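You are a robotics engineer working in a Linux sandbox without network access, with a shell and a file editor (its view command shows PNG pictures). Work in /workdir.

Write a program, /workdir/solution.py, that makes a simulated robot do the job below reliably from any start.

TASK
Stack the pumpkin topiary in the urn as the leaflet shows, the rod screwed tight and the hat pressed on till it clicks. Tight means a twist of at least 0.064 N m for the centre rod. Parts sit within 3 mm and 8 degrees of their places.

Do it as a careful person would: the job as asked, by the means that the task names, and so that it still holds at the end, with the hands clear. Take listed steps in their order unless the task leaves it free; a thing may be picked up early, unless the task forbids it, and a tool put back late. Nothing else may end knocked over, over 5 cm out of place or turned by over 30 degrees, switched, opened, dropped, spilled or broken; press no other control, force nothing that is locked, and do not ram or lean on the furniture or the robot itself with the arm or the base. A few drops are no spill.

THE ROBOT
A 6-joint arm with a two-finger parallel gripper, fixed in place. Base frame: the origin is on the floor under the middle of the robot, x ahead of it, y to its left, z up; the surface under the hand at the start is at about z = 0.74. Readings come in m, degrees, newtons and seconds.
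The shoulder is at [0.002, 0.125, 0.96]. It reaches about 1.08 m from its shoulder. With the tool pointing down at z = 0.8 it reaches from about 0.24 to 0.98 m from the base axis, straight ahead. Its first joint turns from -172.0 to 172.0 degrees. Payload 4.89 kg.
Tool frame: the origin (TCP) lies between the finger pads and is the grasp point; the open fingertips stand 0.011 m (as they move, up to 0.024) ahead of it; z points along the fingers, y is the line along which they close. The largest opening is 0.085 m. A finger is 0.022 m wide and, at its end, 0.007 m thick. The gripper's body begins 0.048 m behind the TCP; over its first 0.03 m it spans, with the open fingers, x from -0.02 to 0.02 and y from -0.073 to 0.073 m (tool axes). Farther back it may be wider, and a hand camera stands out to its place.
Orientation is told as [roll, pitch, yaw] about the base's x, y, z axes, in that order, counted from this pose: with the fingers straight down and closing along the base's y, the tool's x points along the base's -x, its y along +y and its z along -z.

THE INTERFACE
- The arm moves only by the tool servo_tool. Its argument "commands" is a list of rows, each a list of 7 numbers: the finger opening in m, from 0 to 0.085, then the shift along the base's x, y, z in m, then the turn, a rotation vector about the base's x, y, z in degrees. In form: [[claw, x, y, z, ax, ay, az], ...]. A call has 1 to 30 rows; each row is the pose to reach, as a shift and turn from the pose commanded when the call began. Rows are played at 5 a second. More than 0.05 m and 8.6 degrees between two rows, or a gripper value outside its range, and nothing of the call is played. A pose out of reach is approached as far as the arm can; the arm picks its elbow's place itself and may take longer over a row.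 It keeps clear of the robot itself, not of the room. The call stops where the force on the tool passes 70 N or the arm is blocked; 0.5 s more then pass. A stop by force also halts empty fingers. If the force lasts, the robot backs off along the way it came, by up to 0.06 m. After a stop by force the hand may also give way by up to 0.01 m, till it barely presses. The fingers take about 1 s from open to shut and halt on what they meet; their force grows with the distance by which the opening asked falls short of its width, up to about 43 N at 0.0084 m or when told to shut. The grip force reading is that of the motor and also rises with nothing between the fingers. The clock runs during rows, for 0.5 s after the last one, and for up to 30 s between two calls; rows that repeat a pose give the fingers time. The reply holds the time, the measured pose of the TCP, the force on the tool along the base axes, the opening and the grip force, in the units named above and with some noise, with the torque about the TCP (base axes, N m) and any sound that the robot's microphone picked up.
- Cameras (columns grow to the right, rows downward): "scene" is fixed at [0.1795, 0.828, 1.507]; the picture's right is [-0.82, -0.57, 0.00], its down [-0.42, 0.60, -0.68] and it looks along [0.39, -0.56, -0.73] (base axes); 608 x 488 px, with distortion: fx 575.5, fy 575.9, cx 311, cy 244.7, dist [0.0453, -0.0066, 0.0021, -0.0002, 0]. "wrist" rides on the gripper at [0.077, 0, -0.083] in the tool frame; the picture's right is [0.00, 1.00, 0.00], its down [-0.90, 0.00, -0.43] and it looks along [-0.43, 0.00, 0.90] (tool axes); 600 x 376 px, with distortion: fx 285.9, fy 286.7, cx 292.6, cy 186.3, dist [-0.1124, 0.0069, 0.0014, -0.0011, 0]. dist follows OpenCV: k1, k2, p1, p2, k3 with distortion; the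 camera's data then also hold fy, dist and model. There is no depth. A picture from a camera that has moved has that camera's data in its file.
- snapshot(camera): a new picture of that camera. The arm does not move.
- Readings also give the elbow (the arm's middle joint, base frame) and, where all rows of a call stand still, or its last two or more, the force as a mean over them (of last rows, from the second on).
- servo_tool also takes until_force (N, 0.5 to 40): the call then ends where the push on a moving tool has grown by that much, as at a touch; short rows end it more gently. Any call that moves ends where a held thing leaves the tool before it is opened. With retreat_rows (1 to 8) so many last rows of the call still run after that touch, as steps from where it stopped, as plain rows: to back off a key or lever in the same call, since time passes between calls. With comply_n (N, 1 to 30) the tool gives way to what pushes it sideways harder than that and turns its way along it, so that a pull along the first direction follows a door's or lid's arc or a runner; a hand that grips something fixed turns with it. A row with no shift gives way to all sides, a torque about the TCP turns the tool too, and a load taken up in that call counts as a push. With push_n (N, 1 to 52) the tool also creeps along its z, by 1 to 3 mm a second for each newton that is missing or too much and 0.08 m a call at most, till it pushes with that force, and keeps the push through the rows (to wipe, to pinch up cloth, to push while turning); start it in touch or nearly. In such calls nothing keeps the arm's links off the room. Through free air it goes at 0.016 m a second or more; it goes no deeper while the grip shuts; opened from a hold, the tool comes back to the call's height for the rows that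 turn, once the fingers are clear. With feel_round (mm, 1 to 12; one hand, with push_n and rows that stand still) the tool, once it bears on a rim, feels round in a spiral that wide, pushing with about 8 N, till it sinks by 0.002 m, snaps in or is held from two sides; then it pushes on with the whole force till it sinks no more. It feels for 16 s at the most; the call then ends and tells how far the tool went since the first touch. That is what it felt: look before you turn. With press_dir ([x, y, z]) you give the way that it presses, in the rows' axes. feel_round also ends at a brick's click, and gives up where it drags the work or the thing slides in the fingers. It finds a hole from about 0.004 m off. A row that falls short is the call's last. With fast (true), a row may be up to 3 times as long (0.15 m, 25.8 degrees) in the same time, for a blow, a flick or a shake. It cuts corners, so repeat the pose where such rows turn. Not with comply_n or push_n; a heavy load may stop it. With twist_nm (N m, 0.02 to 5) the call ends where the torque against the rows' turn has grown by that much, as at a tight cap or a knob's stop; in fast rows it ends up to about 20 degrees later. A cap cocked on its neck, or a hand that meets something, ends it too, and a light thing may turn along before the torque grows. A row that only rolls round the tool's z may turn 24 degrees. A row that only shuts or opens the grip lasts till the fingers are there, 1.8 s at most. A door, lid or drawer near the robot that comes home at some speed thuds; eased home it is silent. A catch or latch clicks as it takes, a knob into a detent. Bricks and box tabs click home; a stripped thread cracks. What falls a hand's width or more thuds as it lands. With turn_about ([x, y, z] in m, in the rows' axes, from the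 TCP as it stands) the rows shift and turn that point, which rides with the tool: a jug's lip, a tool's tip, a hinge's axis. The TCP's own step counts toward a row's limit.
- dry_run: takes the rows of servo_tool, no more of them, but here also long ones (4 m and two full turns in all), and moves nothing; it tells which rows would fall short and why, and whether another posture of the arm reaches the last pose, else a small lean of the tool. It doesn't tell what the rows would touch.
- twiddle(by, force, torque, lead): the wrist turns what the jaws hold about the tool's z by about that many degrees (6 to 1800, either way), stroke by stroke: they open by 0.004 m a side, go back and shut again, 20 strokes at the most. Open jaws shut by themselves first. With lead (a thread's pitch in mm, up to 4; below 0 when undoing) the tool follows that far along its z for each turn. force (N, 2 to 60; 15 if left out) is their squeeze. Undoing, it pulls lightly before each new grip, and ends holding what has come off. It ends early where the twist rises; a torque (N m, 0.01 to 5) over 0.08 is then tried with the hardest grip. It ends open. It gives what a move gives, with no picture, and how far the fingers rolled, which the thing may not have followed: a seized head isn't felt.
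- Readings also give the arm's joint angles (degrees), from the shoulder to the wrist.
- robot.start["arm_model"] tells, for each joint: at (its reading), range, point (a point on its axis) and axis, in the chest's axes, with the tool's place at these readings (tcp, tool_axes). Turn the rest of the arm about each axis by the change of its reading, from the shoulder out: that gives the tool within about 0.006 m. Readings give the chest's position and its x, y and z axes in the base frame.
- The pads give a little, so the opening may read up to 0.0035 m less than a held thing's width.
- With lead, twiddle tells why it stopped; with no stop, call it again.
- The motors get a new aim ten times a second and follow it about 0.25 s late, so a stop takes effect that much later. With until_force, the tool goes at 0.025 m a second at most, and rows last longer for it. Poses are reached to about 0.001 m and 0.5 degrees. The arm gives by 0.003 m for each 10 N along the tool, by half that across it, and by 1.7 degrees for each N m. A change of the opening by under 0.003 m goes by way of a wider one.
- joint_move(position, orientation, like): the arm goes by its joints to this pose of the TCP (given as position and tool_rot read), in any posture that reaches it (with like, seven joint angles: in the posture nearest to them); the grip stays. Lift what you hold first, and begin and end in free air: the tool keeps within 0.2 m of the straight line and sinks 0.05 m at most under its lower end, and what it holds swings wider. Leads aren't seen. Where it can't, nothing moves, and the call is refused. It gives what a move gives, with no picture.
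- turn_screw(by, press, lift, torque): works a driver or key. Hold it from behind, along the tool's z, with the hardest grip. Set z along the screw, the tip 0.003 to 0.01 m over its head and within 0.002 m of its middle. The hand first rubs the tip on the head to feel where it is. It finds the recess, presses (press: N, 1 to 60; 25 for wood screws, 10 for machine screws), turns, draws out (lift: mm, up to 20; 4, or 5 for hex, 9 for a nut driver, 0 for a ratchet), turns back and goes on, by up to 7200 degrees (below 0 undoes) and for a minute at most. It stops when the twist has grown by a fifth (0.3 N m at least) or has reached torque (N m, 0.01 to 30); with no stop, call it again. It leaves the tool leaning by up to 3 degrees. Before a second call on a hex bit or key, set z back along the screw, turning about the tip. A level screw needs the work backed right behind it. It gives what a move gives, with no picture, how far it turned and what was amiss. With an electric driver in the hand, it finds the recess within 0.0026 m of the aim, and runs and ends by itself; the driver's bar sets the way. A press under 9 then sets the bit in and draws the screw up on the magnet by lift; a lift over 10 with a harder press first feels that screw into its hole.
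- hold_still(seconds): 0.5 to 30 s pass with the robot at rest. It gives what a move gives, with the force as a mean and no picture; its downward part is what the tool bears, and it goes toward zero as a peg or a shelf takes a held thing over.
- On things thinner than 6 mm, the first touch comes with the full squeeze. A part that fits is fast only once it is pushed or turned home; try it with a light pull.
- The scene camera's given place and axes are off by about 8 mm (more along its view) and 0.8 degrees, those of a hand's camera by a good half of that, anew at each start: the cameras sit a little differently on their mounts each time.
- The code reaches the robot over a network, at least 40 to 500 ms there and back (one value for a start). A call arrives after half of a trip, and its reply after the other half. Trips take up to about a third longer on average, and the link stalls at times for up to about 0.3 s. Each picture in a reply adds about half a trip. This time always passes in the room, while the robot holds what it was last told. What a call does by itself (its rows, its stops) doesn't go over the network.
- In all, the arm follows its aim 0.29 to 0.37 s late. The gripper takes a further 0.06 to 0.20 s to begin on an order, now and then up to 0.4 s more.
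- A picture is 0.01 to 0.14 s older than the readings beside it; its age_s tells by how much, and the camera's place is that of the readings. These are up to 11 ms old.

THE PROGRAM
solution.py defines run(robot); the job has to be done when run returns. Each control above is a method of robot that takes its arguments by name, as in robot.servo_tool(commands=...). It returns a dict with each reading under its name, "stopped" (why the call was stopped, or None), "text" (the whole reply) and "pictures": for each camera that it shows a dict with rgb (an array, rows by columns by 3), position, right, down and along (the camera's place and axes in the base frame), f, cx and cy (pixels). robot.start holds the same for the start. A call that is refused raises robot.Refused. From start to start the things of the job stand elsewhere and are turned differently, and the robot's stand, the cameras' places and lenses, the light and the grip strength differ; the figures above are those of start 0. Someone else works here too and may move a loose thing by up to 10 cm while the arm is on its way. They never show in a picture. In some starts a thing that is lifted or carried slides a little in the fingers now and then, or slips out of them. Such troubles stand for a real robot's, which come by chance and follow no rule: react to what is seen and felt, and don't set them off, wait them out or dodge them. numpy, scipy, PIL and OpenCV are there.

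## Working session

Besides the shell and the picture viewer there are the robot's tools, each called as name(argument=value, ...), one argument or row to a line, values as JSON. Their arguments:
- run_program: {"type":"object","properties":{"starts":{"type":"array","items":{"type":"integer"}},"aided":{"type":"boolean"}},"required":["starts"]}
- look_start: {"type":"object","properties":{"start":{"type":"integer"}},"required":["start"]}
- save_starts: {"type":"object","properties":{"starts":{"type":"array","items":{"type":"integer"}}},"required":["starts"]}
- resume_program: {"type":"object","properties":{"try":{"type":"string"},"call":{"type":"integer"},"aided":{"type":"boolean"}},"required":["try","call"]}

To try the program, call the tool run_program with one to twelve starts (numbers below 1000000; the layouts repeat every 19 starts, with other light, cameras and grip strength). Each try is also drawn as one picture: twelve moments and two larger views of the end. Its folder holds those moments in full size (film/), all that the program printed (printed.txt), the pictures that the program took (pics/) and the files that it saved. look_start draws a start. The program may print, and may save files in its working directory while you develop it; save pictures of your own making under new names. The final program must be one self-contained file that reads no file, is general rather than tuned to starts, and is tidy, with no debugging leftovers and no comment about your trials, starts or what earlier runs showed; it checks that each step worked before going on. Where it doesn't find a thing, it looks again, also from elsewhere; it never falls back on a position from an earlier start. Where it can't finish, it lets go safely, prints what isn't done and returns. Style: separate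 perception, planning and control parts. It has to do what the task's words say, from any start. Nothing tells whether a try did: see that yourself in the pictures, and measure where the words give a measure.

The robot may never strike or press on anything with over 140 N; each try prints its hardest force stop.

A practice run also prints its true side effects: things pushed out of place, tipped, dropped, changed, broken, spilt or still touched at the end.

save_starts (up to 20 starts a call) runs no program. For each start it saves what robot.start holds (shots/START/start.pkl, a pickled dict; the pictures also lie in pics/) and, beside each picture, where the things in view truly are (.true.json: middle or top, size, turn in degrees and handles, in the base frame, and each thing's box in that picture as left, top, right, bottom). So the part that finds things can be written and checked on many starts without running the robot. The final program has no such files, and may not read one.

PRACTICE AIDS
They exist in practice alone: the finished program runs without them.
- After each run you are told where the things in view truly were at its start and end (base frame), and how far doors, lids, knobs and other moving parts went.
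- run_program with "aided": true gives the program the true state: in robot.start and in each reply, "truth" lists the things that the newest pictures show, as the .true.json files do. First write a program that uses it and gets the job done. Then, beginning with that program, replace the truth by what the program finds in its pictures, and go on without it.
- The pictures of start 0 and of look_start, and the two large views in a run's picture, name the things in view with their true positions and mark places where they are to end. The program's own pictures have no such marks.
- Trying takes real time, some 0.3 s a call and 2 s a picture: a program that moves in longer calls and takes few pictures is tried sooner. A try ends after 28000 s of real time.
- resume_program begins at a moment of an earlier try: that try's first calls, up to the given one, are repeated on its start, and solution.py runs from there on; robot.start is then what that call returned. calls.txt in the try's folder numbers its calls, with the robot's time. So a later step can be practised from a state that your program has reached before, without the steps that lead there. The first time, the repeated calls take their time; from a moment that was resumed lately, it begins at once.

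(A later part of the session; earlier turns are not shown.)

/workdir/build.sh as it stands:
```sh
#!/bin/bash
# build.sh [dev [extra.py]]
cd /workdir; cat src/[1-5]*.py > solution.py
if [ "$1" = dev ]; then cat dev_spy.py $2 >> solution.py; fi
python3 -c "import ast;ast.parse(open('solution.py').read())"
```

```bash
cd /workdir && ./build.sh dev && wc -l solution.py src/*.py && ls runs | tail -5
```

```text
  2018 solution.py
   298 src/10_common.py
   281 src/20_perception.py
   366 src/21_finding.py
   410 src/30_planning.py
   141 src/40_control.py
   460 src/50_job.py
  3974 total
039_start8
040_start8
041_start0
042_start8
043_start0
```

```bash
cd /workdir && cat src/50_job.py
```

```text
# =============================================================================
# 5. The job
# =============================================================================

TIGHT_TORQUE = 0.10          # N m asked of the wrist; the job needs 0.064
TOUCH_FORCE = 4.0
HEAVIEST_PART = 1.0          # N; no part of the kit weighs that much
SEAT_TOLERANCE = 0.004       # a part that is stopped this near to its seat is on it
MOST_SLIDE = 0.011           # a part may have slid this far in the fingers without it being seen
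ATTEMPTS = 6
PECKS = 16                   # tries to get a part over the end of the rod or the stud
# Views of the moss that settle the hand camera's mount: (yaw, lean, place in the picture).
CALIBRATION_VIEWS = ((0, 27, (0.0, 0.0)), (90, 0, (0.4, -0.1)), (140, 35, (-0.4, -0.2)),
                     (-70, 0, (-0.4, -0.1)), (-140, 35, (0.4, -0.2)))
# Places to look down on, as (beyond, to the left of) the urn; the first three show the usual work place.
SEARCH_PLACES = ((-0.03, -0.2), (-0.03, 0.0), (-0.03, 0.2), (-0.1, 0.42), (-0.25, 0.2), (-0.25, -0.2), (-0.1, -0.42))


class Job:
    """Builds the topiary, checking each step."""

    def __init__(self, robot):
        self.model = ArmModel(robot.start)
        self.hand = Hand(robot, self.model)
        self.eyes = Eyes(robot, self.hand)
        self.scene = Scene()
        self.planner = Planner(self.model, self.scene, self.hand)
        self.home = None              # where the part in work can be put down; None between parts
        self.rod_is_tight = False

    def build(self):
        self.persist(self.survey)
        while self.scene.wanted:
            self.persist(self.add_next_part)
            if not self.rod_is_tight:
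                self.persist(self.tighten_rod)
        self.persist(self.stand_back)

    def persist(self, step):
        """Do a step, trying again after trouble; every other time a held part is put back first."""
        for attempt in range(ATTEMPTS):
            try:
                return step()
            except Trouble as trouble:
                print(f"Trying again: {trouble}.")
                self.get_clear(put_back=attempt % 2 == 1)
        raise Trouble(f"no success in {ATTEMPTS} attempts")

    # ---- Moving and looking ----

    def go(self, goal):
        self.hand.follow(self.planner.path(goal))

    def view_from(self, pose):
        if pose is None:
            raise Trouble("no place to look from can be reached")
        self.go(pose)
        return self.eyes.hand_view()

    def views_from(self, poses):
        """A view from each of the poses that can be reached."""
        return [self.view_from(pose) for pose in poses if pose is not None]

    def search_pose(self, beyond, left):
        bearing = azimuth(self.scene.moss)
        place = self.scene.moss + beyond * heading(bearing) + left * heading(bearing + 90)
        return self.planner.high_view(place, -25 * np.sign(left))

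    def find_urn(self, view):
        """The moss in the urn, roughly; looks with the hand camera if the scene camera does not show it."""
        level = self.scene.table + MOSS_HEIGHT
        for bearing in (0, 40, 80, -40, -80, None):
            moss = find_moss([view], view.aim(level))
            if moss is not None:
                return moss.centre
            if bearing is not None:
                view = self.view_from(self.planner.high_view(0.6 * heading(bearing)))
        raise Trouble("the urn is not to be seen")

    def survey(self):
        """Find all things from high up, then calibrate the hand camera on the moss and measure them."""
        scene, eyes = self.scene, self.eyes
        eyes.mount, overviews = np.zeros(6), [eyes.overview()]
        scene.moss = self.find_urn(overviews[0])
        views = self.views_from(self.search_pose(*place) for place in SEARCH_PLACES[:3])
        overviews.append(eyes.overview())
        moss = find_moss(views, scene.moss, 0.15) if views else None
        if moss is None:
            raise Trouble("the hand camera does not show the urn")
        scene.moss = calibrate(views, moss.centre, 0.001).thing.centre
        eyes.mount = views[0].mount
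        update_furnishings(scene, views, overviews)
        if scene.leaflet is None or len(scene.trays) < 2:
            views += self.views_from(self.search_pose(*place) for place in SEARCH_PLACES[3:])
            update_furnishings(scene, views, overviews)
        update_parts(scene, views, scene.moss, 0.45)

        middle = self.model.natural_yaw(scene.moss)
        close = self.views_from(self.planner.close_view(scene.moss, 0.21, middle + turn, lean, aside)
                                for turn, lean, aside in CALIBRATION_VIEWS)
        moss = calibrate(views + close, scene.moss, 0.003)
        if len(close) < 3 or moss.support < 0.8:
            raise Trouble("the views of the urn do not agree")
        eyes.mount = views[0].mount
        scene.moss = moss.thing.centre
        scene.table = scene.moss[2] - MOSS_HEIGHT
        scene.urn_yaw = measure_urn_yaw(scene, close)
        update_furnishings(scene, views + close, overviews)
        update_parts(scene, views + close, scene.moss, 0.45)

    # ---- Fetching a part ----

    def locate(self, kind):
        """A loose part of this kind, measured from close by; looks from elsewhere till one is found."""
        scene, places, misses = self.scene, list(SEARCH_PLACES), 0
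        for _ in range(20):
            known = [part for part in scene.loose if part.kind is kind]
            if known:
                expected = min(known, key=lambda part: apart(part.centre, scene.moss))
                views = self.close_views(expected, 60 * (misses // 2))
                for part in update_parts(scene, views, expected.centre, 0.15):
                    if part.kind is kind and apart(part.centre, expected.centre) < 0.02:
                        return part
                misses += 1
                scene.loose = scene.others(expected)
                if not any(part.kind is kind for part in scene.loose):
                    self.look_over(self.planner.high_view(expected.centre))
            elif places:
                self.look_over(self.search_pose(*places.pop(0)))
        raise Trouble(f"the {kind.name} is not to be seen")

    def look_over(self, pose):
        for view in self.views_from([pose]):
            update_parts(self.scene, [view], view.aim(self.scene.table), 0.4)

    def close_views(self, part, turn):
        """Views from the side that the part will be taken from, or `turn` farther round it.
        Tall parts are seen at a slant, the thin rod from two sides."""
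        grasp = self.planner.grasp(part, self.rod_above())
        yaws = [turn + (self.hand.pose.yaw if grasp is None else grasp.yaw)]
        if part.kind is ROD:
            yaws.insert(0, yaws[0] - 90 * np.sign(yaws[0] - self.model.natural_yaw(part.centre) + 1e-6))
        distance, lean = (0.2, CAMERA_PITCH) if part.kind in STACK else (0.22, 0.0)
        return [self.view_from(self.planner.close_view(part.centre, distance, yaw, lean)) for yaw in yaws]

    def rod_above(self):
        """How far the rod will stand out of the next part."""
        return self.scene.place(0).top[2] - self.scene.place(self.scene.mounted).top[2] - 1e-6

    def fetch(self, kind):
        """Pick up a part of this kind in a hold that suits its place; if it stands too close to
        other things for that, it is first moved to a free place."""
        self.hand.opening = FULL_OPEN
        part = self.locate(kind)
        grasp = self.planner.grasp(part, self.rod_above())
        if grasp is None:
            self.move_to_free_place(part, self.planner.grasp(part, -1.0))
            part = self.locate(kind)
            grasp = self.planner.grasp(part, self.rod_above())
        self.pick(part, grasp)

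    def move_to_free_place(self, part, grasp):
        if grasp is None and part.kind is COLLAR:
            self.drag_clear(part)
        else:
            self.pick(part, grasp)
            self.home = self.planner.free_place(part.kind)
            self.put_down()
        self.hand.opening = FULL_OPEN

    def drag_clear(self, collar):
        """Draw a collar out of a spot that is too tight for the fingers, by pressing on it lightly."""
        hand, scene = self.hand, self.scene
        pose, shift = self.planner.dragging(collar)
        if pose is None:
            raise Trouble("the fingers cannot get at the leaf collar")
        hand.set_opening(0.0)
        self.go(pose.raised(0.03))
        if not hand.feel_along(-0.05 * UP, TOUCH_FORCE, 0.003):
            raise Trouble("the leaf collar is not felt under the fingers")
        hand.play([hand.pose] * 3 + hand.pose.steps_to(hand.pose.shifted(shift), 0.003, 3.0), push_n=TOUCH_FORCE)
        scene.loose = scene.others(collar) + [standing(COLLAR, collar.centre + shift, scene)]
        hand.follow([hand.pose.raised(HOVER)])

    def lay_out_collars(self):
        """After a collar got away: lay flat any that leans or stands on edge, till none is seen to."""
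        for _ in range(3):
            collar = self.askew_collar()
            if collar is None:
                break
            self.move_to_free_place(collar, self.planner.grasp_of_fallen(collar))
        self.home = None

    def askew_collar(self):
        """A loose collar that does not lie flat, or None; the search widens till all collars are seen."""
        scene, views, count = self.scene, [], self.scene.wanted.count(COLLAR)
        self.hand.opening = FULL_OPEN
        for search in (SEARCH_PLACES[:3], SEARCH_PLACES[3:]):
            views += self.views_from(self.search_pose(*place) for place in search)
            patches = find_leaf_patches(views, scene)[:count]
            if len(patches) == count:
                break
        update_parts(scene, views, scene.moss, 0.45)
        for place in patches:
            yaw = azimuth(place - scene.moss)
            found = measure_fallen_collar(place, self.views_from(
                self.planner.close_view(place, 0.2, yaw + turn, 0.0) for turn in (-55, 0, 55)))
            if found.support > 0.5 and not scene.lies_flat(found.thing):
                return found.thing
        return None

    def pick(self, part, grasp):
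        hand, kind = self.hand, part.kind
        if grasp is None:
            raise Trouble(f"the fingers cannot get at the {kind.name}")
        hand.opening = approach_opening(kind)
        check = confirm(part, [self.view_from(grasp.raised(HOVER))], 0.003)
        if check.support < 0.45 or apart(check.thing.centre, part.centre) > 0.004:
            raise Trouble(f"the {kind.name} is no longer where it was")
        if kind is not ROD:
            part, grasp = check.thing, grasp.shifted(check.thing.centre - part.centre)
        if not hand.feel_along(grasp.raised(0.01).point - hand.pose.point, 2 * TOUCH_FORCE, 0.005):
            hand.feel_along(grasp.point - hand.pose.point, TOUCH_FORCE, 0.003)
        if hand.pose.point[2] > grasp.point[2] + 0.003:
            raise Trouble(f"the fingers met something on their way down to the {kind.name}")
        self.home = part
        hand.take(part)
        self.scene.loose = self.scene.others(part)
        if kind is ROD:
            self.scene.peg = part.foot
        hand.follow([hand.pose.raised(HOVER + 0.01)])
        if hand.load()[0][2] < -HEAVIEST_PART:
            hand.feel_along(grasp.point - hand.pose.point, TOUCH_FORCE, 0.003)
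            hand.set_opening(approach_opening(kind))
            raise Trouble(f"something heavy came along with the {kind.name}")

    def check_hold(self, view):
        """Measure the held part anew; returns whether it sits in the fingers as was thought."""
        hand, expected = self.hand, self.hand.carried
        found = measure_held(expected, view)
        if found.support < 0.55:
            raise Trouble(f"the {expected.kind.name} does not sit in the fingers as it should")
        part = revised_hold(expected, found.thing)
        hand.held = hand.pose.holding(part)
        return np.linalg.norm(rotation_vector(part.frame @ expected.frame.T)) < 2.5

    # ---- Setting it on its place ----

    def add_next_part(self):
        """A part that got away may have dropped into its place, or may lie askew on the table."""
        kind = self.scene.wanted[0]
        got_away = self.home is not None and self.hand.held is None
        if not (got_away and kind in STACK and self.is_on_stack()):
            if got_away and kind is COLLAR:
                self.lay_out_collars()
            if self.hand.held is None:
                self.fetch(kind)
            self.carry_to_urn()
            self.line_up_over_urn()
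            self.set_on_place()
        self.home = None
        self.scene.mounted += 1

    def set_on_place(self):
        place = self.scene.place(self.scene.mounted)
        if place.kind is ROD:
            self.feel_for_foot()
            thread = self.mouth()[2] - THREAD_LENGTH
            self.slide_on(self.mouth(), thread + THREAD_LENGTH / 2, thread - THREAD_LENGTH / 2)
            return
        self.slide_on(self.mouth(), place.foot[2] + SEAT_TOLERANCE, place.foot[2] - MOST_SLIDE)
        if place.kind is HAT:
            self.press_hat_home()
        self.let_go_and_rise()
        if not self.is_on_stack():
            raise Trouble(f"the {place.kind.name} is not to be seen on its place")

    def mouth(self):
        """The end of the stud or of the rod, which the next part goes over."""
        return self.scene.place(0).top if self.scene.mounted else self.scene.moss + STUD_HEIGHT * UP

    def setting_pose(self):
        """The pose that holds the part upright with its foot at the mouth."""
        place = self.scene.place(self.scene.mounted)
        travel = self.mouth()[2] - place.foot[2]
        pose = self.planner.setting_pose(place, travel + 0.03)
        if pose is None:
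            raise Trouble(f"there is no room to set the {place.kind.name} on its place")
        return pose.raised(travel)

    def carry_to_urn(self):
        """Look at the urn past the held part, and measure both."""
        scene, pose = self.scene, self.setting_pose()
        for distance, turn in ((0.3, 0), (0.38, 45), (0.38, -45)):
            look = self.planner.close_view(scene.moss, distance, pose.yaw + turn, pose.lean, (0.0, -0.3))
            view = self.view_from(look)
            moss = measure_moss(view, scene.moss)
            if moss is not None:
                moved = apart(moss, scene.moss)
                scene.moss = moss if moved > 0.002 else (moss + scene.moss) / 2
                if moved > 0.01:
                    scene.urn_yaw = measure_urn_yaw(scene, [view])
                self.check_hold(view)
                return
        raise Trouble("the urn is not to be seen where it was")

    def line_up_over_urn(self):
        for _ in range(3):
            view = self.view_from(self.setting_pose().raised(0.02))
            moss = measure_moss(view, self.scene.moss)
            if moss is not None and apart(moss, self.scene.moss) > 0.004:
                raise Trouble("the urn is no longer where it was")
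            if self.check_hold(view):
                return

    def feel_for_foot(self):
        """Touch the moss with the held rod, which tells how far its foot stands out of the fingers."""
        hand, moss = self.hand, self.scene.moss
        hand.line_up(hand.held.foot, moss + 0.016 * heading(hand.pose.yaw + 90), (0.03,))
        if not (hand.feel_along(-0.022 * UP, TOUCH_FORCE, 0.004) or hand.feel_along(-0.018 * UP, TOUCH_FORCE, 0.0015)):
            raise Trouble("the moss is not felt under the rod")
        hand.held = hand.pose.holding(hand.carried.moved((moss[2] - hand.carried.foot[2]) * UP))
        hand.follow([hand.pose.raised(STUD_HEIGHT + 0.01)])

    def find_mouth(self, mouth):
        """Get the held part's foot over the end of a pin; where it lands on that end, try beside it."""
        hand, misses = self.hand, []
        catch = 0.0011 if hand.held.kind is ROD else 0.0022
        hand.line_up(hand.held.foot, mouth, (0.012, 0.007))
        for _ in range(PECKS):
            hand.line_up(hand.held.foot, mouth + next_aim(misses, catch), (0.0035,))
            for _ in range(3):
                hand.feel_along((mouth[2] - 0.005 - hand.carried.foot[2]) * UP, TOUCH_FORCE, 0.0015)
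                if hand.carried.foot[2] < mouth[2] - 0.0035:
                    return
                misses.append(hand.carried.foot - mouth)
                if not hand.give_way(hand.carried.foot, may_turn=False):
                    break
            hand.follow([hand.pose.raised(0.005)])
        raise Trouble(f"the {hand.held.kind.name} does not go over the end of its pin")

    def slide_on(self, mouth, highest, lowest):
        """Lower the held part over the end of a pin until its foot bears on something between two heights."""
        hand = self.hand
        kind, hand.heard = hand.held.kind, ""
        self.find_mouth(mouth)
        for _ in range(12):
            left = hand.carried.foot[2] - highest
            touched = (left > 0.008 and hand.feel_along((0.004 - left) * UP, TOUCH_FORCE, 0.005)
                       or hand.feel_along((lowest - 0.002 - hand.carried.foot[2]) * UP, TOUCH_FORCE, 0.0015))
            if hand.carried.foot[2] < lowest:
                raise Trouble(f"the {kind.name} found nothing to sit on")
            if touched and hand.carried.foot[2] < highest:
                return
            hand.give_way(hand.carried.centre if kind in STACK else hand.carried.foot, may_turn=kind is not ROD)
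        raise Trouble(f"the {kind.name} sticks before it is on its place")

    def press_hat_home(self):
        hand = self.hand
        for force in (8, 14, 22, 32):
            if re.search("snap|click", hand.heard):
                return
            hand.feel_along(-(0.004 + 0.0003 * force) * UP, force, 0.001)
        if not re.search("snap|click", hand.heard):
            raise Trouble("the hat does not click")

    def let_go_and_rise(self):
        hand = self.hand
        hand.set_opening(approach_opening(hand.held.kind))
        hand.follow([replace(hand.pose, point=at_height(hand.pose.point, self.scene.place(0).top[2] + 0.075))])

    def is_on_stack(self):
        """Whether the next part shows in its place, from where the hand is or else from straight above."""
        scene = self.scene
        over_urn = apart(self.hand.pose.point, scene.moss) < URN_RADIUS
        if over_urn and shows_on_stack(self.eyes.hand_view(), scene):
            return True
        pose = self.planner.close_view(scene.place(0).top, 0.17, self.hand.pose.yaw)
        return shows_on_stack(self.view_from(pose), scene)

    def tighten_rod(self):
        """Screw the rod down till the twist rises, and see that it has then sunk to the moss."""
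        scene, hand = self.scene, self.hand
        rod = scene.place(0)
        grasp = replace(hand.pose, point=rod.top - 0.022 * UP, lean=0.0, roll=0.0)
        hand.set_opening(ROD.grip + 0.008)
        turns = stops = 0
        while stops < 2:
            if turns > 12:
                raise Trouble("the rod turns on without getting tight")
            hand.follow([grasp.raised(max(THREAD_LENGTH - turns * THREAD_PITCH_MM / 1000, 0.0))])
            stops = stops + 1 if hand.twiddle(360, TIGHT_TORQUE) else 0
            turns += 1
        hand.set_opening(approach_opening(ROD))
        if not rod_is_down(self.eyes.hand_view(), scene):
            raise Trouble("the rod is not down on the moss")
        self.rod_is_tight = True
        hand.follow([hand.pose.raised(0.06)])

    # ---- Letting go ----

    def put_down(self):
        """Set the held part down at its home, by touch; the rod goes on its peg."""
        hand, place = self.hand, self.home
        pose = self.planner.supposing(peg=None).setting_pose(place, HOVER)
        if pose is None:
            raise Trouble(f"there is no room to put the {place.kind.name} down")
        self.go(pose.raised(HOVER))
        if place.kind is ROD:
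            mouth = place.foot + (PEG_TOP - PEG_FOOT) * UP
            self.slide_on(mouth, place.foot[2] + MOST_SLIDE, place.foot[2] - MOST_SLIDE)
        elif not hand.feel_along((-HOVER - MOST_SLIDE) * UP, TOUCH_FORCE, 0.003):
            raise Trouble(f"nothing was felt under the {place.kind.name}")
        hand.set_opening(approach_opening(place.kind))
        self.scene.loose.append(place)
        hand.follow([hand.pose.raised(HOVER)])

    def get_clear(self, put_back):
        """After trouble: rise clear of the work, and perhaps put back what the fingers hold."""
        hand = self.hand
        try:
            if hand.held is None:
                hand.set_opening(max(hand.width, hand.opening) + 0.012)
            lowest = hand.pose.point - 0.03 * UP if hand.held is None else hand.carried.foot
            at_urn = self.scene.moss is not None and apart(lowest, self.scene.moss) < URN_RADIUS
            clear = self.scene.place(0).top[2] + 0.025 if at_urn and self.scene.mounted else self.scene.table + 0.1
            if lowest[2] < clear:
                hand.feel_along((clear - lowest[2]) * UP, 2 * TOUCH_FORCE, 0.005)
            if put_back and hand.held is not None:
                self.put_down()
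        except Trouble as trouble:
            print(f"While getting clear: {trouble}.")

    def stand_back(self):
        self.hand.opening = FULL_OPEN
        self.go(replace(self.hand.pose, point=self.planner.hub + 0.04 * UP))

    def give_up(self):
        """Let go safely: a held part goes back to where it came from, or else to a free place."""
        self.get_clear(put_back=True)
        if self.hand.held is not None:
            self.home = self.planner.free_place(self.hand.held.kind)
            self.get_clear(put_back=True)

    def not_done(self):
        steps = [f"the {kind.name} is not on its place" for kind in self.scene.wanted]
        return steps + ["the rod is not screwed tight"] * (not self.rod_is_tight)


def run(robot):
    job = Job(robot)
    try:
        job.build()
    except Exception as trouble:
        print(f"Stopped: {trouble}. Not done: {'; '.join(job.not_done()) or 'standing back'}.")
        job.give_up()
    else:
        print("Done: the rod is tight, all parts are stacked on it, and the hat has clicked.")
```

run_program(
  starts=[59,60,61,62,63,64,65,66,67,68,69,70],
  aided=true,
)

```text
start 59: the program ran to its end; ended at 636 s after 672 calls; force stops 0; side effects: none; picture: runs/044_start59/film.png
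truly, at the start (base frame, m): granite urn middle [0.221, -0.591, 0.781], turned 179.0 degrees; leaf collar middle [0.508, -0.541, 0.744], turned -100.0 degrees; medium bored pumpkin middle [0.154, -0.755, 0.757], turned 117.0 degrees; leaf collar middle [0.268, -0.736, 0.744], turned 67.0 degrees; small bored pumpkin middle [-0.121, -0.51, 0.755], turned 46.0 degrees; centre rod middle [0.365, -0.685, 0.814], turned -180.0 degrees; witch hat middle [0.397, -0.609, 0.772], turned 33.0 degrees; trimming tray middle [0.4, -0.63, 0.752], turned -180.0 degrees
truly, at the end (base frame, m): granite urn middle [0.221, -0.591, 0.781], turned 179.0 degrees; large bored pumpkin middle [0.222, -0.59, 0.83], turned -138.0 degrees; leaf collar middle [0.221, -0.591, 0.898], turned -93.0 degrees; medium bored pumpkin middle [0.221, -0.591, 0.876], turned 132.0 degrees; leaf collar middle [0.222, -0.591, 0.854], turned 87.0 degrees; small bored pumpkin middle [0.221, -0.591, 0.918], turned 42.0 degrees; witch hat middle [0.221, -0.591, 0.962], turned 36.0 degrees; trimming tray middle [0.4, -0.63, 0.752], turned -180.0 degrees
Trying again: the witch hat is no longer where it was.
Done: the rod is tight, all parts are stacked on it, and the hat has clicked.

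start 60: the program ran to its end; ended at 589 s after 335 calls; force stops 0; side effects: none; picture: runs/044_start60/film.png
truly, at the start (base frame, m): granite urn middle [0.308, -0.552, 0.781], turned -119.0 degrees; large bored pumpkin middle [0.125, -0.824, 0.76], turned -125.0 degrees; leaf collar middle [0.328, -0.812, 0.744], turned 176.0 degrees; medium bored pumpkin middle [0.108, -0.435, 0.757], turned -63.0 degrees; leaf collar middle [0.285, -0.667, 0.744], turned 91.0 degrees; small bored pumpkin middle [0.25, -0.809, 0.755], turned 68.0 degrees; centre rod middle [0.456, -0.729, 0.814], turned 173.0 degrees; witch hat middle [0.477, -0.63, 0.772], turned -151.0 degrees; purple t-shirt middle [-0.105, -0.832, 0.776], its own corners (two of the hem, then the upper outer ends) [[-0.025, -0.832, 0.742], [-0.098, -0.843, 0.742], [-0.152, -0.74, 0.741], [-0.05, -0.915, 0.741]], the middle of its top edge [-0.187, -0.819, 0.745], 19% lying open; pumpkin tray middle [0.12, -0.68, 0.746], turned 180.0 degrees
truly, at the end (base frame, m): granite urn middle [0.308, -0.552, 0.781], turned -119.0 degrees; large bored pumpkin middle [0.309, -0.552, 0.83], turned -118.0 degrees; leaf collar middle [0.307, -0.552, 0.898], turned 153.0 degrees; medium bored pumpkin middle [0.307, -0.552, 0.876], turned -72.0 degrees; leaf collar middle [0.308, -0.552, 0.854], turned 108.0 degrees; witch hat middle [0.308, -0.552, 0.962], turned -143.0 degrees
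Trying again: the arm did not get to where it was sent.
Trying again: the fingers shut to 0 mm, which does not suit the leaf collar.
Done: the rod is tight, all parts are stacked on it, and the hat has clicked.

start 61: the program ran to its end; ended at 502 s after 284 calls; force stops 0; side effects: none; picture: runs/044_start61/film.png
truly, at the start (base frame, m): granite urn middle [0.807, 0.121, 0.781], turned -171.0 degrees; large bored pumpkin middle [1.05, 0.027, 0.76], turned 169.0 degrees; leaf collar middle [0.642, 0.01, 0.744], turned 40.0 degrees; medium bored pumpkin middle [0.979, -0.034, 0.761], turned -6.0 degrees; leaf collar middle [0.7, -0.045, 0.744], turned 20.0 degrees; small bored pumpkin middle [0.808, -0.135, 0.755], turned -67.0 degrees; centre rod middle [0.721, 0.247, 0.814], turned -45.0 degrees; witch hat middle [0.602, 0.249, 0.772], turned 57.0 degrees; orange t-shirt middle [0.604, 0.497, 0.776], its own corners (two of the hem, then the upper outer ends) [[0.659, 0.44, 0.742], [0.601, 0.484, 0.742], [0.635, 0.596, 0.741], [0.583, 0.4, 0.741]], the middle of its top edge [0.554, 0.564, 0.745], 20% lying open
truly, at the end (base frame, m): granite urn middle [0.807, 0.121, 0.781], turned -171.0 degrees; large bored pumpkin middle [0.807, 0.121, 0.83], turned -172.0 degrees; leaf collar middle [0.807, 0.121, 0.898], turned 53.0 degrees; medium bored pumpkin middle [0.807, 0.12, 0.876], turned 7.0 degrees; leaf collar middle [0.807, 0.12, 0.854], turned -2.0 degrees; small bored pumpkin middle [0.807, 0.12, 0.918], turned -38.0 degrees; witch hat middle [0.807, 0.121, 0.962], turned 57.0 degrees; trimming tray middle [0.658, 0.233, 0.752], turned -45.0 degrees
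Trying again: the leaf collar slipped out of the fingers.
Done: the rod is tight, all parts are stacked on it, and the hat has clicked.

start 62: the program ran to its end; ended at 508 s after 298 calls; force stops 0; side effects: none; picture: runs/044_start62/film.png
truly, at the start (base frame, m): granite urn middle [0.352, -0.608, 0.781], turned -178.0 degrees; large bored pumpkin middle [0.326, -0.435, 0.76], turned 129.0 degrees; leaf collar middle [0.55, -0.764, 0.744], turned -179.0 degrees; medium bored pumpkin middle [0.209, -0.583, 0.761], turned -23.0 degrees; leaf collar middle [0.437, -0.505, 0.744], turned -102.0 degrees; small bored pumpkin middle [0.165, -0.704, 0.759], turned 30.0 degrees; centre rod middle [0.53, -0.672, 0.814], turned 175.0 degrees; witch hat middle [0.415, -0.756, 0.768], turned 124.0 degrees; purple t-shirt middle [-0.055, -0.782, 0.776], its own corners (two of the hem, then the upper outer ends) [[0.025, -0.782, 0.742], [-0.048, -0.793, 0.742], [-0.102, -0.69, 0.741], [0.0, -0.865, 0.741]], the middle of its top edge [-0.137, -0.769, 0.745], 19% lying open; pumpkin tray middle [0.16, -0.626, 0.746], turned -164.0 degrees
truly, at the end (base frame, m): granite urn middle [0.352, -0.608, 0.781], turned -178.0 degrees; large bored pumpkin middle [0.352, -0.608, 0.83], turned 135.0 degrees; leaf collar middle [0.351, -0.607, 0.898], turned -180.0 degrees; medium bored pumpkin middle [0.352, -0.608, 0.876], turned -45.0 degrees; leaf collar middle [0.353, -0.608, 0.854], turned -90.0 degrees; small bored pumpkin middle [0.351, -0.608, 0.918], turned 90.0 degrees; witch hat middle [0.352, -0.608, 0.962], turned 124.0 degrees
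Trying again: the white pumpkin is no longer where it was.
Done: the rod is tight, all parts are stacked on it, and the hat has clicked.

start 63: the program ran to its end; ended at 495 s after 282 calls; force stops 0; side effects: none; picture: runs/044_start63/film.png
truly, at the start (base frame, m): granite urn middle [0.66, 0.241, 0.781], turned 87.0 degrees; large bored pumpkin middle [0.77, -0.005, 0.76], turned -89.0 degrees; leaf collar middle [0.55, 0.24, 0.744], turned 120.0 degrees; medium bored pumpkin middle [0.76, 0.133, 0.757], turned 23.0 degrees; leaf collar middle [0.544, 0.516, 0.744], turned 93.0 degrees; small bored pumpkin middle [0.549, 0.164, 0.755], turned 42.0 degrees; centre rod middle [0.69, 0.374, 0.814], turned -89.0 degrees; witch hat middle [0.692, 0.448, 0.772], turned -18.0 degrees; trimming tray middle [0.634, 0.408, 0.752], turned -89.0 degrees
truly, at the end (base frame, m): granite urn middle [0.66, 0.241, 0.781], turned 87.0 degrees; large bored pumpkin middle [0.659, 0.241, 0.83], turned -46.0 degrees; leaf collar middle [0.659, 0.242, 0.854], turned 134.0 degrees; medium bored pumpkin middle [0.66, 0.241, 0.876], turned 44.0 degrees; leaf collar middle [0.66, 0.24, 0.898], turned 88.0 degrees; small bored pumpkin middle [0.659, 0.24, 0.918], turned 44.0 degrees; witch hat middle [0.66, 0.241, 0.962], turned -18.0 degrees; pumpkin tray middle [0.63, 0.02, 0.746], turned -90.0 degrees
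Done: the rod is tight, all parts are stacked on it, and the hat has clicked.

start 64: the program ran to its end; ended at 589 s after 300 calls; force stops 0; side effects: none; picture: runs/044_start64/film.png
truly, at the start (base frame, m): granite urn middle [0.687, 0.415, 0.781], turned -169.0 degrees; large bored pumpkin middle [0.679, 0.228, 0.765], turned -13.0 degrees; leaf collar middle [0.545, 0.482, 0.744], turned 18.0 degrees; medium bored pumpkin middle [0.402, 0.379, 0.757], turned 157.0 degrees; leaf collar middle [0.472, 0.754, 0.744], turned 79.0 degrees; small bored pumpkin middle [0.517, 0.327, 0.755], turned 51.0 degrees; centre rod middle [0.635, 0.565, 0.814], turned -90.0 degrees; witch hat middle [0.635, 0.632, 0.772], turned 132.0 degrees; pumpkin tray middle [0.597, 0.205, 0.746], turned -100.0 degrees
truly, at the end (base frame, m): granite urn middle [0.687, 0.415, 0.781], turned -169.0 degrees; large bored pumpkin middle [0.688, 0.414, 0.83], turned -77.0 degrees; leaf collar middle [0.688, 0.414, 0.854], turned 13.0 degrees; medium bored pumpkin middle [0.687, 0.414, 0.876], turned 148.0 degrees; leaf collar middle [0.687, 0.414, 0.898], turned 58.0 degrees; witch hat middle [0.687, 0.415, 0.962], turned 133.0 degrees; pumpkin tray middle [0.597, 0.205, 0.746], turned -100.0 degrees
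Done: the rod is tight, all parts are stacked on it, and the hat has clicked.

start 65: the program ran to its end; ended at 554 s after 286 calls; force stops 0; side effects: none; picture: runs/044_start65/film.png
truly, at the start (base frame, m): granite urn middle [0.568, 0.349, 0.781], turned -18.0 degrees; large bored pumpkin middle [0.7, 0.298, 0.76], turned 73.0 degrees; leaf collar middle [0.453, 0.36, 0.744], turned 88.0 degrees; medium bored pumpkin middle [0.63, 0.151, 0.761], turned -72.0 degrees; leaf collar middle [0.4, 0.496, 0.744], turned -109.0 degrees; small bored pumpkin middle [0.401, 0.177, 0.755], turned -15.0 degrees; centre rod middle [0.635, 0.515, 0.814], turned -90.0 degrees; witch hat middle [0.697, 0.391, 0.768], turned -145.0 degrees; trimming tray middle [0.58, 0.55, 0.752], turned -90.0 degrees
truly, at the end (base frame, m): granite urn middle [0.568, 0.349, 0.781], turned -18.0 degrees; large bored pumpkin middle [0.567, 0.349, 0.83], turned 70.0 degrees; leaf collar middle [0.567, 0.349, 0.898], turned 70.0 degrees; medium bored pumpkin middle [0.569, 0.348, 0.876], turned -65.0 degrees; leaf collar middle [0.568, 0.35, 0.854], turned -110.0 degrees; small bored pumpkin middle [0.569, 0.348, 0.918], turned -20.0 degrees; witch hat middle [0.568, 0.349, 0.962], turned -145.0 degrees; pumpkin tray middle [0.58, 0.17, 0.746], turned -90.0 degrees
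Done: the rod is tight, all parts are stacked on it, and the hat has clicked.

start 66: the program ran to its end; ended at 498 s after 289 calls; force stops 0; side effects: none; picture: runs/044_start66/film.png
truly, at the start (base frame, m): granite urn middle [0.38, -0.617, 0.781], turned 176.0 degrees; large bored pumpkin middle [0.286, -0.45, 0.76], turned -131.0 degrees; leaf collar middle [0.381, -0.466, 0.744], turned -87.0 degrees; medium bored pumpkin middle [0.326, -0.763, 0.757], turned 69.0 degrees; leaf collar middle [0.567, -0.632, 0.748], turned -109.0 degrees; small bored pumpkin middle [0.149, -0.501, 0.755], turned 169.0 degrees; centre rod middle [0.521, -0.68, 0.814], turned 179.0 degrees; witch hat middle [0.467, -0.775, 0.768], turned 110.0 degrees; pumpkin tray middle [0.165, -0.646, 0.746], turned 174.0 degrees; purple t-shirt middle [-0.055, -0.782, 0.776], its own corners (two of the hem, then the upper outer ends) [[0.025, -0.782, 0.742], [-0.048, -0.793, 0.742], [-0.102, -0.69, 0.741], [0.0, -0.865, 0.741]], the middle of its top edge [-0.137, -0.769, 0.745], 19% lying open
truly, at the end (base frame, m): granite urn middle [0.38, -0.617, 0.781], turned 176.0 degrees; large bored pumpkin middle [0.38, -0.617, 0.83], turned 174.0 degrees; leaf collar middle [0.379, -0.617, 0.854], turned -96.0 degrees; medium bored pumpkin middle [0.381, -0.617, 0.876], turned 84.0 degrees; leaf collar middle [0.38, -0.617, 0.898], turned -96.0 degrees; small bored pumpkin middle [0.379, -0.617, 0.918], turned -141.0 degrees; witch hat middle [0.38, -0.617, 0.962], turned 110.0 degrees
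Done: the rod is tight, all parts are stacked on it, and the hat has clicked.

start 67: the program ran to its end; ended at 550 s after 282 calls; force stops 0; side effects: none; picture: runs/044_start67/film.png
truly, at the start (base frame, m): granite urn middle [0.561, 0.273, 0.781], turned -149.0 degrees; large bored pumpkin middle [0.713, 0.157, 0.76], turned -95.0 degrees; leaf collar middle [0.544, 0.411, 0.748], turned -112.0 degrees; medium bored pumpkin middle [0.559, 0.076, 0.761], turned -38.0 degrees; leaf collar middle [0.702, 0.314, 0.744], turned -88.0 degrees; small bored pumpkin middle [0.412, 0.247, 0.755], turned -31.0 degrees; centre rod middle [0.635, 0.415, 0.814], turned -90.0 degrees; witch hat middle [0.478, 0.598, 0.768], turned -3.0 degrees; pumpkin tray middle [0.58, 0.07, 0.746], turned -90.0 degrees; topiary leaflet middle [0.863, 0.238, 0.873], turned -90.0 degrees; trimming tray middle [0.58, 0.45, 0.752], turned -90.0 degrees
truly, at the end (base frame, m): granite urn middle [0.561, 0.273, 0.781], turned -149.0 degrees; large bored pumpkin middle [0.561, 0.273, 0.83], turned -106.0 degrees; leaf collar middle [0.56, 0.272, 0.854], turned -106.0 degrees; medium bored pumpkin middle [0.561, 0.272, 0.876], turned -16.0 degrees; leaf collar middle [0.56, 0.273, 0.898], turned -106.0 degrees; small bored pumpkin middle [0.561, 0.272, 0.918], turned -16.0 degrees; witch hat middle [0.561, 0.273, 0.962], turned -4.0 degrees; pumpkin tray middle [0.58, 0.07, 0.746], turned -90.0 degrees
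Done: the rod is tight, all parts are stacked on it, and the hat has clicked.

start 68: the program ran to its end; ended at 517 s after 290 calls; force stops 0; side effects: none; picture: runs/044_start68/film.png
truly, at the start (base frame, m): granite urn middle [0.269, -0.675, 0.781], turned 94.0 degrees; large bored pumpkin middle [0.276, -0.791, 0.76], turned -132.0 degrees; leaf collar middle [0.39, -0.502, 0.744], turned -91.0 degrees; medium bored pumpkin middle [0.089, -0.73, 0.761], turned 47.0 degrees; leaf collar middle [0.6, -0.637, 0.744], turned -70.0 degrees; small bored pumpkin middle [0.105, -0.617, 0.759], turned -11.0 degrees; centre rod middle [0.415, -0.735, 0.814], turned -180.0 degrees; witch hat middle [0.511, -0.819, 0.768], turned 171.0 degrees; pumpkin tray middle [0.065, -0.677, 0.746], turned -174.0 degrees
truly, at the end (base frame, m): granite urn middle [0.269, -0.675, 0.781], turned 94.0 degrees; large bored pumpkin middle [0.269, -0.675, 0.83], turned -133.0 degrees; leaf collar middle [0.269, -0.676, 0.854], turned -87.0 degrees; medium bored pumpkin middle [0.268, -0.675, 0.876], turned 47.0 degrees; leaf collar middle [0.269, -0.676, 0.898], turned -88.0 degrees; small bored pumpkin middle [0.269, -0.676, 0.918], turned 3.0 degrees; witch hat middle [0.269, -0.675, 0.962], turned 172.0 degrees
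Done: the rod is tight, all parts are stacked on it, and the hat has clicked.

start 69: the program ran to its end; ended at 662 s after 320 calls; force stops 0; side effects: none; picture: runs/044_start69/film.png
truly, at the start (base frame, m): granite urn middle [0.355, -0.569, 0.781], turned 62.0 degrees; large bored pumpkin middle [0.227, -0.773, 0.76], turned -157.0 degrees; leaf collar middle [0.32, -0.761, 0.744], turned -161.0 degrees; medium bored pumpkin middle [0.125, -0.552, 0.761], turned -107.0 degrees; leaf collar middle [0.591, -0.619, 0.748], turned 90.0 degrees; small bored pumpkin middle [0.234, -0.548, 0.759], turned 91.0 degrees; centre rod middle [0.515, -0.685, 0.814], turned -180.0 degrees; witch hat middle [0.442, -0.76, 0.768], turned -135.0 degrees; pumpkin tray middle [0.176, -0.629, 0.746], turned 180.0 degrees; purple t-shirt middle [-0.055, -0.782, 0.776], its own corners (two of the hem, then the upper outer ends) [[0.025, -0.782, 0.742], [-0.048, -0.793, 0.742], [-0.102, -0.69, 0.741], [0.0, -0.865, 0.741]], the middle of its top edge [-0.137, -0.769, 0.745], 19% lying open
truly, at the end (base frame, m): granite urn middle [0.355, -0.569, 0.781], turned 62.0 degrees; large bored pumpkin middle [0.355, -0.569, 0.83], turned -164.0 degrees; leaf collar middle [0.355, -0.569, 0.854], turned -164.0 degrees; medium bored pumpkin middle [0.355, -0.569, 0.876], turned -165.0 degrees; leaf collar middle [0.356, -0.57, 0.898], turned 106.0 degrees; small bored pumpkin middle [0.354, -0.569, 0.918], turned 106.0 degrees; witch hat middle [0.355, -0.569, 0.962], turned -135.0 degrees
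Trying again: the white pumpkin is no longer where it was.
Done: the rod is tight, all parts are stacked on it, and the hat has clicked.

start 70: the program ran to its end; ended at 531 s after 290 calls; force stops 0; side effects: none; picture: runs/044_start70/film.png
truly, at the start (base frame, m): granite urn middle [0.36, -0.66, 0.781], turned 180.0 degrees; large bored pumpkin middle [0.286, -0.553, 0.76], turned -27.0 degrees; leaf collar middle [0.609, -0.666, 0.748], turned -10.0 degrees; medium bored pumpkin middle [0.193, -0.552, 0.757], turned 175.0 degrees; leaf collar middle [0.384, -0.517, 0.744], turned 104.0 degrees; small bored pumpkin middle [0.321, -0.769, 0.755], turned 143.0 degrees; centre rod middle [0.549, -0.727, 0.814], turned -176.0 degrees; witch hat middle [0.438, -0.779, 0.768], turned -7.0 degrees; trimming tray middle [0.58, -0.669, 0.752], turned -176.0 degrees; pumpkin tray middle [0.154, -0.692, 0.746], turned -171.0 degrees
truly, at the end (base frame, m): granite urn middle [0.36, -0.66, 0.781], turned 180.0 degrees; large bored pumpkin middle [0.36, -0.661, 0.83], turned -48.0 degrees; leaf collar middle [0.36, -0.66, 0.898], turned -3.0 degrees; medium bored pumpkin middle [0.36, -0.66, 0.876], turned -138.0 degrees; leaf collar middle [0.36, -0.66, 0.854], turned 87.0 degrees; small bored pumpkin middle [0.36, -0.66, 0.918], turned 132.0 degrees; witch hat middle [0.36, -0.66, 0.962], turned -8.0 degrees
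Done: the rod is tight, all parts are stacked on it, and the hat has clicked.
```

```bash
cd /workdir && cp -r src tmp/src_v6 && timeout 100 python3 tmp/sum.py 044; cat lg.sh; awk '{print $2}' runs/044_start59/calls.txt | sort | uniq -c | sort -rn | head; head -5 runs/044_start59/calls.txt
```

```text
044_start59 pecks [1, 1, 1, 1, 1, 1, 1] minsup {'conf': [0.17, 0.75], 'meas': 0.81} F2.4 dry 194 CPU 22. []
044_start60 pecks [1, 1, 1, 1, 1, 1, 1] minsup {'conf': [0.7, 0.87], 'meas': 0.75} F3.4 dry 4 CPU 21. ['stick#158', 'stick#159', 'notshown']
044_start61 pecks [1, 1, 1, 1, 1, 1, 1] minsup {'conf': [0.57, 0.83], 'meas': 0.81} F5.3 dry 3 CPU 19. ['stick#181', 'stick#182']
044_start62 pecks [1, 1, 1, 1, 1, 1, 1] minsup {'conf': [0.26, 0.8], 'meas': 0.84} F2.0 dry 3 CPU 21. []
044_start63 pecks [1, 1, 1, 1, 1, 1, 1] minsup {'conf': [0.83, 0.83], 'meas': 0.8} F2.6 dry 3 CPU 19. []
044_start64 pecks [1, 1, 1, 1, 1, 2, 1] minsup {'conf': [0.57, 0.68], 'meas': 0.81} F4.5 dry 3 CPU 18. ['stick#150', 'stick#151', 'stick#153', 'stick#154', 'stick#188', 'stick#189', 'stick#191', 'stick#192', 'stick#225', 'stick#226']
044_start65 pecks [2, 1, 1, 1, 1, 1, 1] minsup {'conf': [0.68, 0.76], 'meas': 0.78} F4.0 dry 3 CPU 19. []
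044_start66 pecks [1, 1, 1, 1, 1, 1, 2] minsup {'conf': [0.57, 0.82], 'meas': 0.81} F4.1 dry 4 CPU 19. ['stick#182', 'stick#183']
044_start67 pecks [1, 1, 1, 1, 1, 1, 1] minsup {'conf': [0.62, 0.65], 'meas': 0.81} F3.0 dry 3 CPU 19. []
044_start68 pecks [1, 1, 1, 1, 1, 1, 2] minsup {'conf': [0.85, 0.87], 'meas': 0.84} F3.6 dry 3 CPU 20. []
044_start69 pecks [1, 1, 2, 1, 2, 1, 1] minsup {'conf': [0.24, 0.59], 'meas': 0.69} F4.0 dry 3 CPU 20. ['stick#118', 'stick#119', 'stick#121', 'stick#158', 'stick#159', 'stick#161', 'stick#211', 'stick#212', 'stick#249', 'stick#250']
044_start70 pecks [1, 1, 1, 1, 1, 1, 1] minsup {'conf': [0.61, 0.84], 'meas': 0.76} F3.8 dry 3 CPU 19. ['stick#150', 'stick#151', 'stick#185', 'stick#186', 'stick#219', 'stick#220']
#!/bin/bash
# lg.sh run pattern before after
grep -m${5:-1} -B$3 -A$4 -- "$2" runs/$1/log.txt | sed 's/  */ /g; s/, /,/g; s/stopped in row/row/' | cut -c1-${W:-190}
      1 94.1
      1 92.8
      1 91.1
      1 89.7
      1 87.6
      1 86.3
      1 85.0
      1 83.7
      1 82.4
      1 8.2
1 0.1 s snapshot
2 0.6 s dry_run
3 0.8 s dry_run
4 4.3 s servo_tool
5 4.5 s snapshot
```

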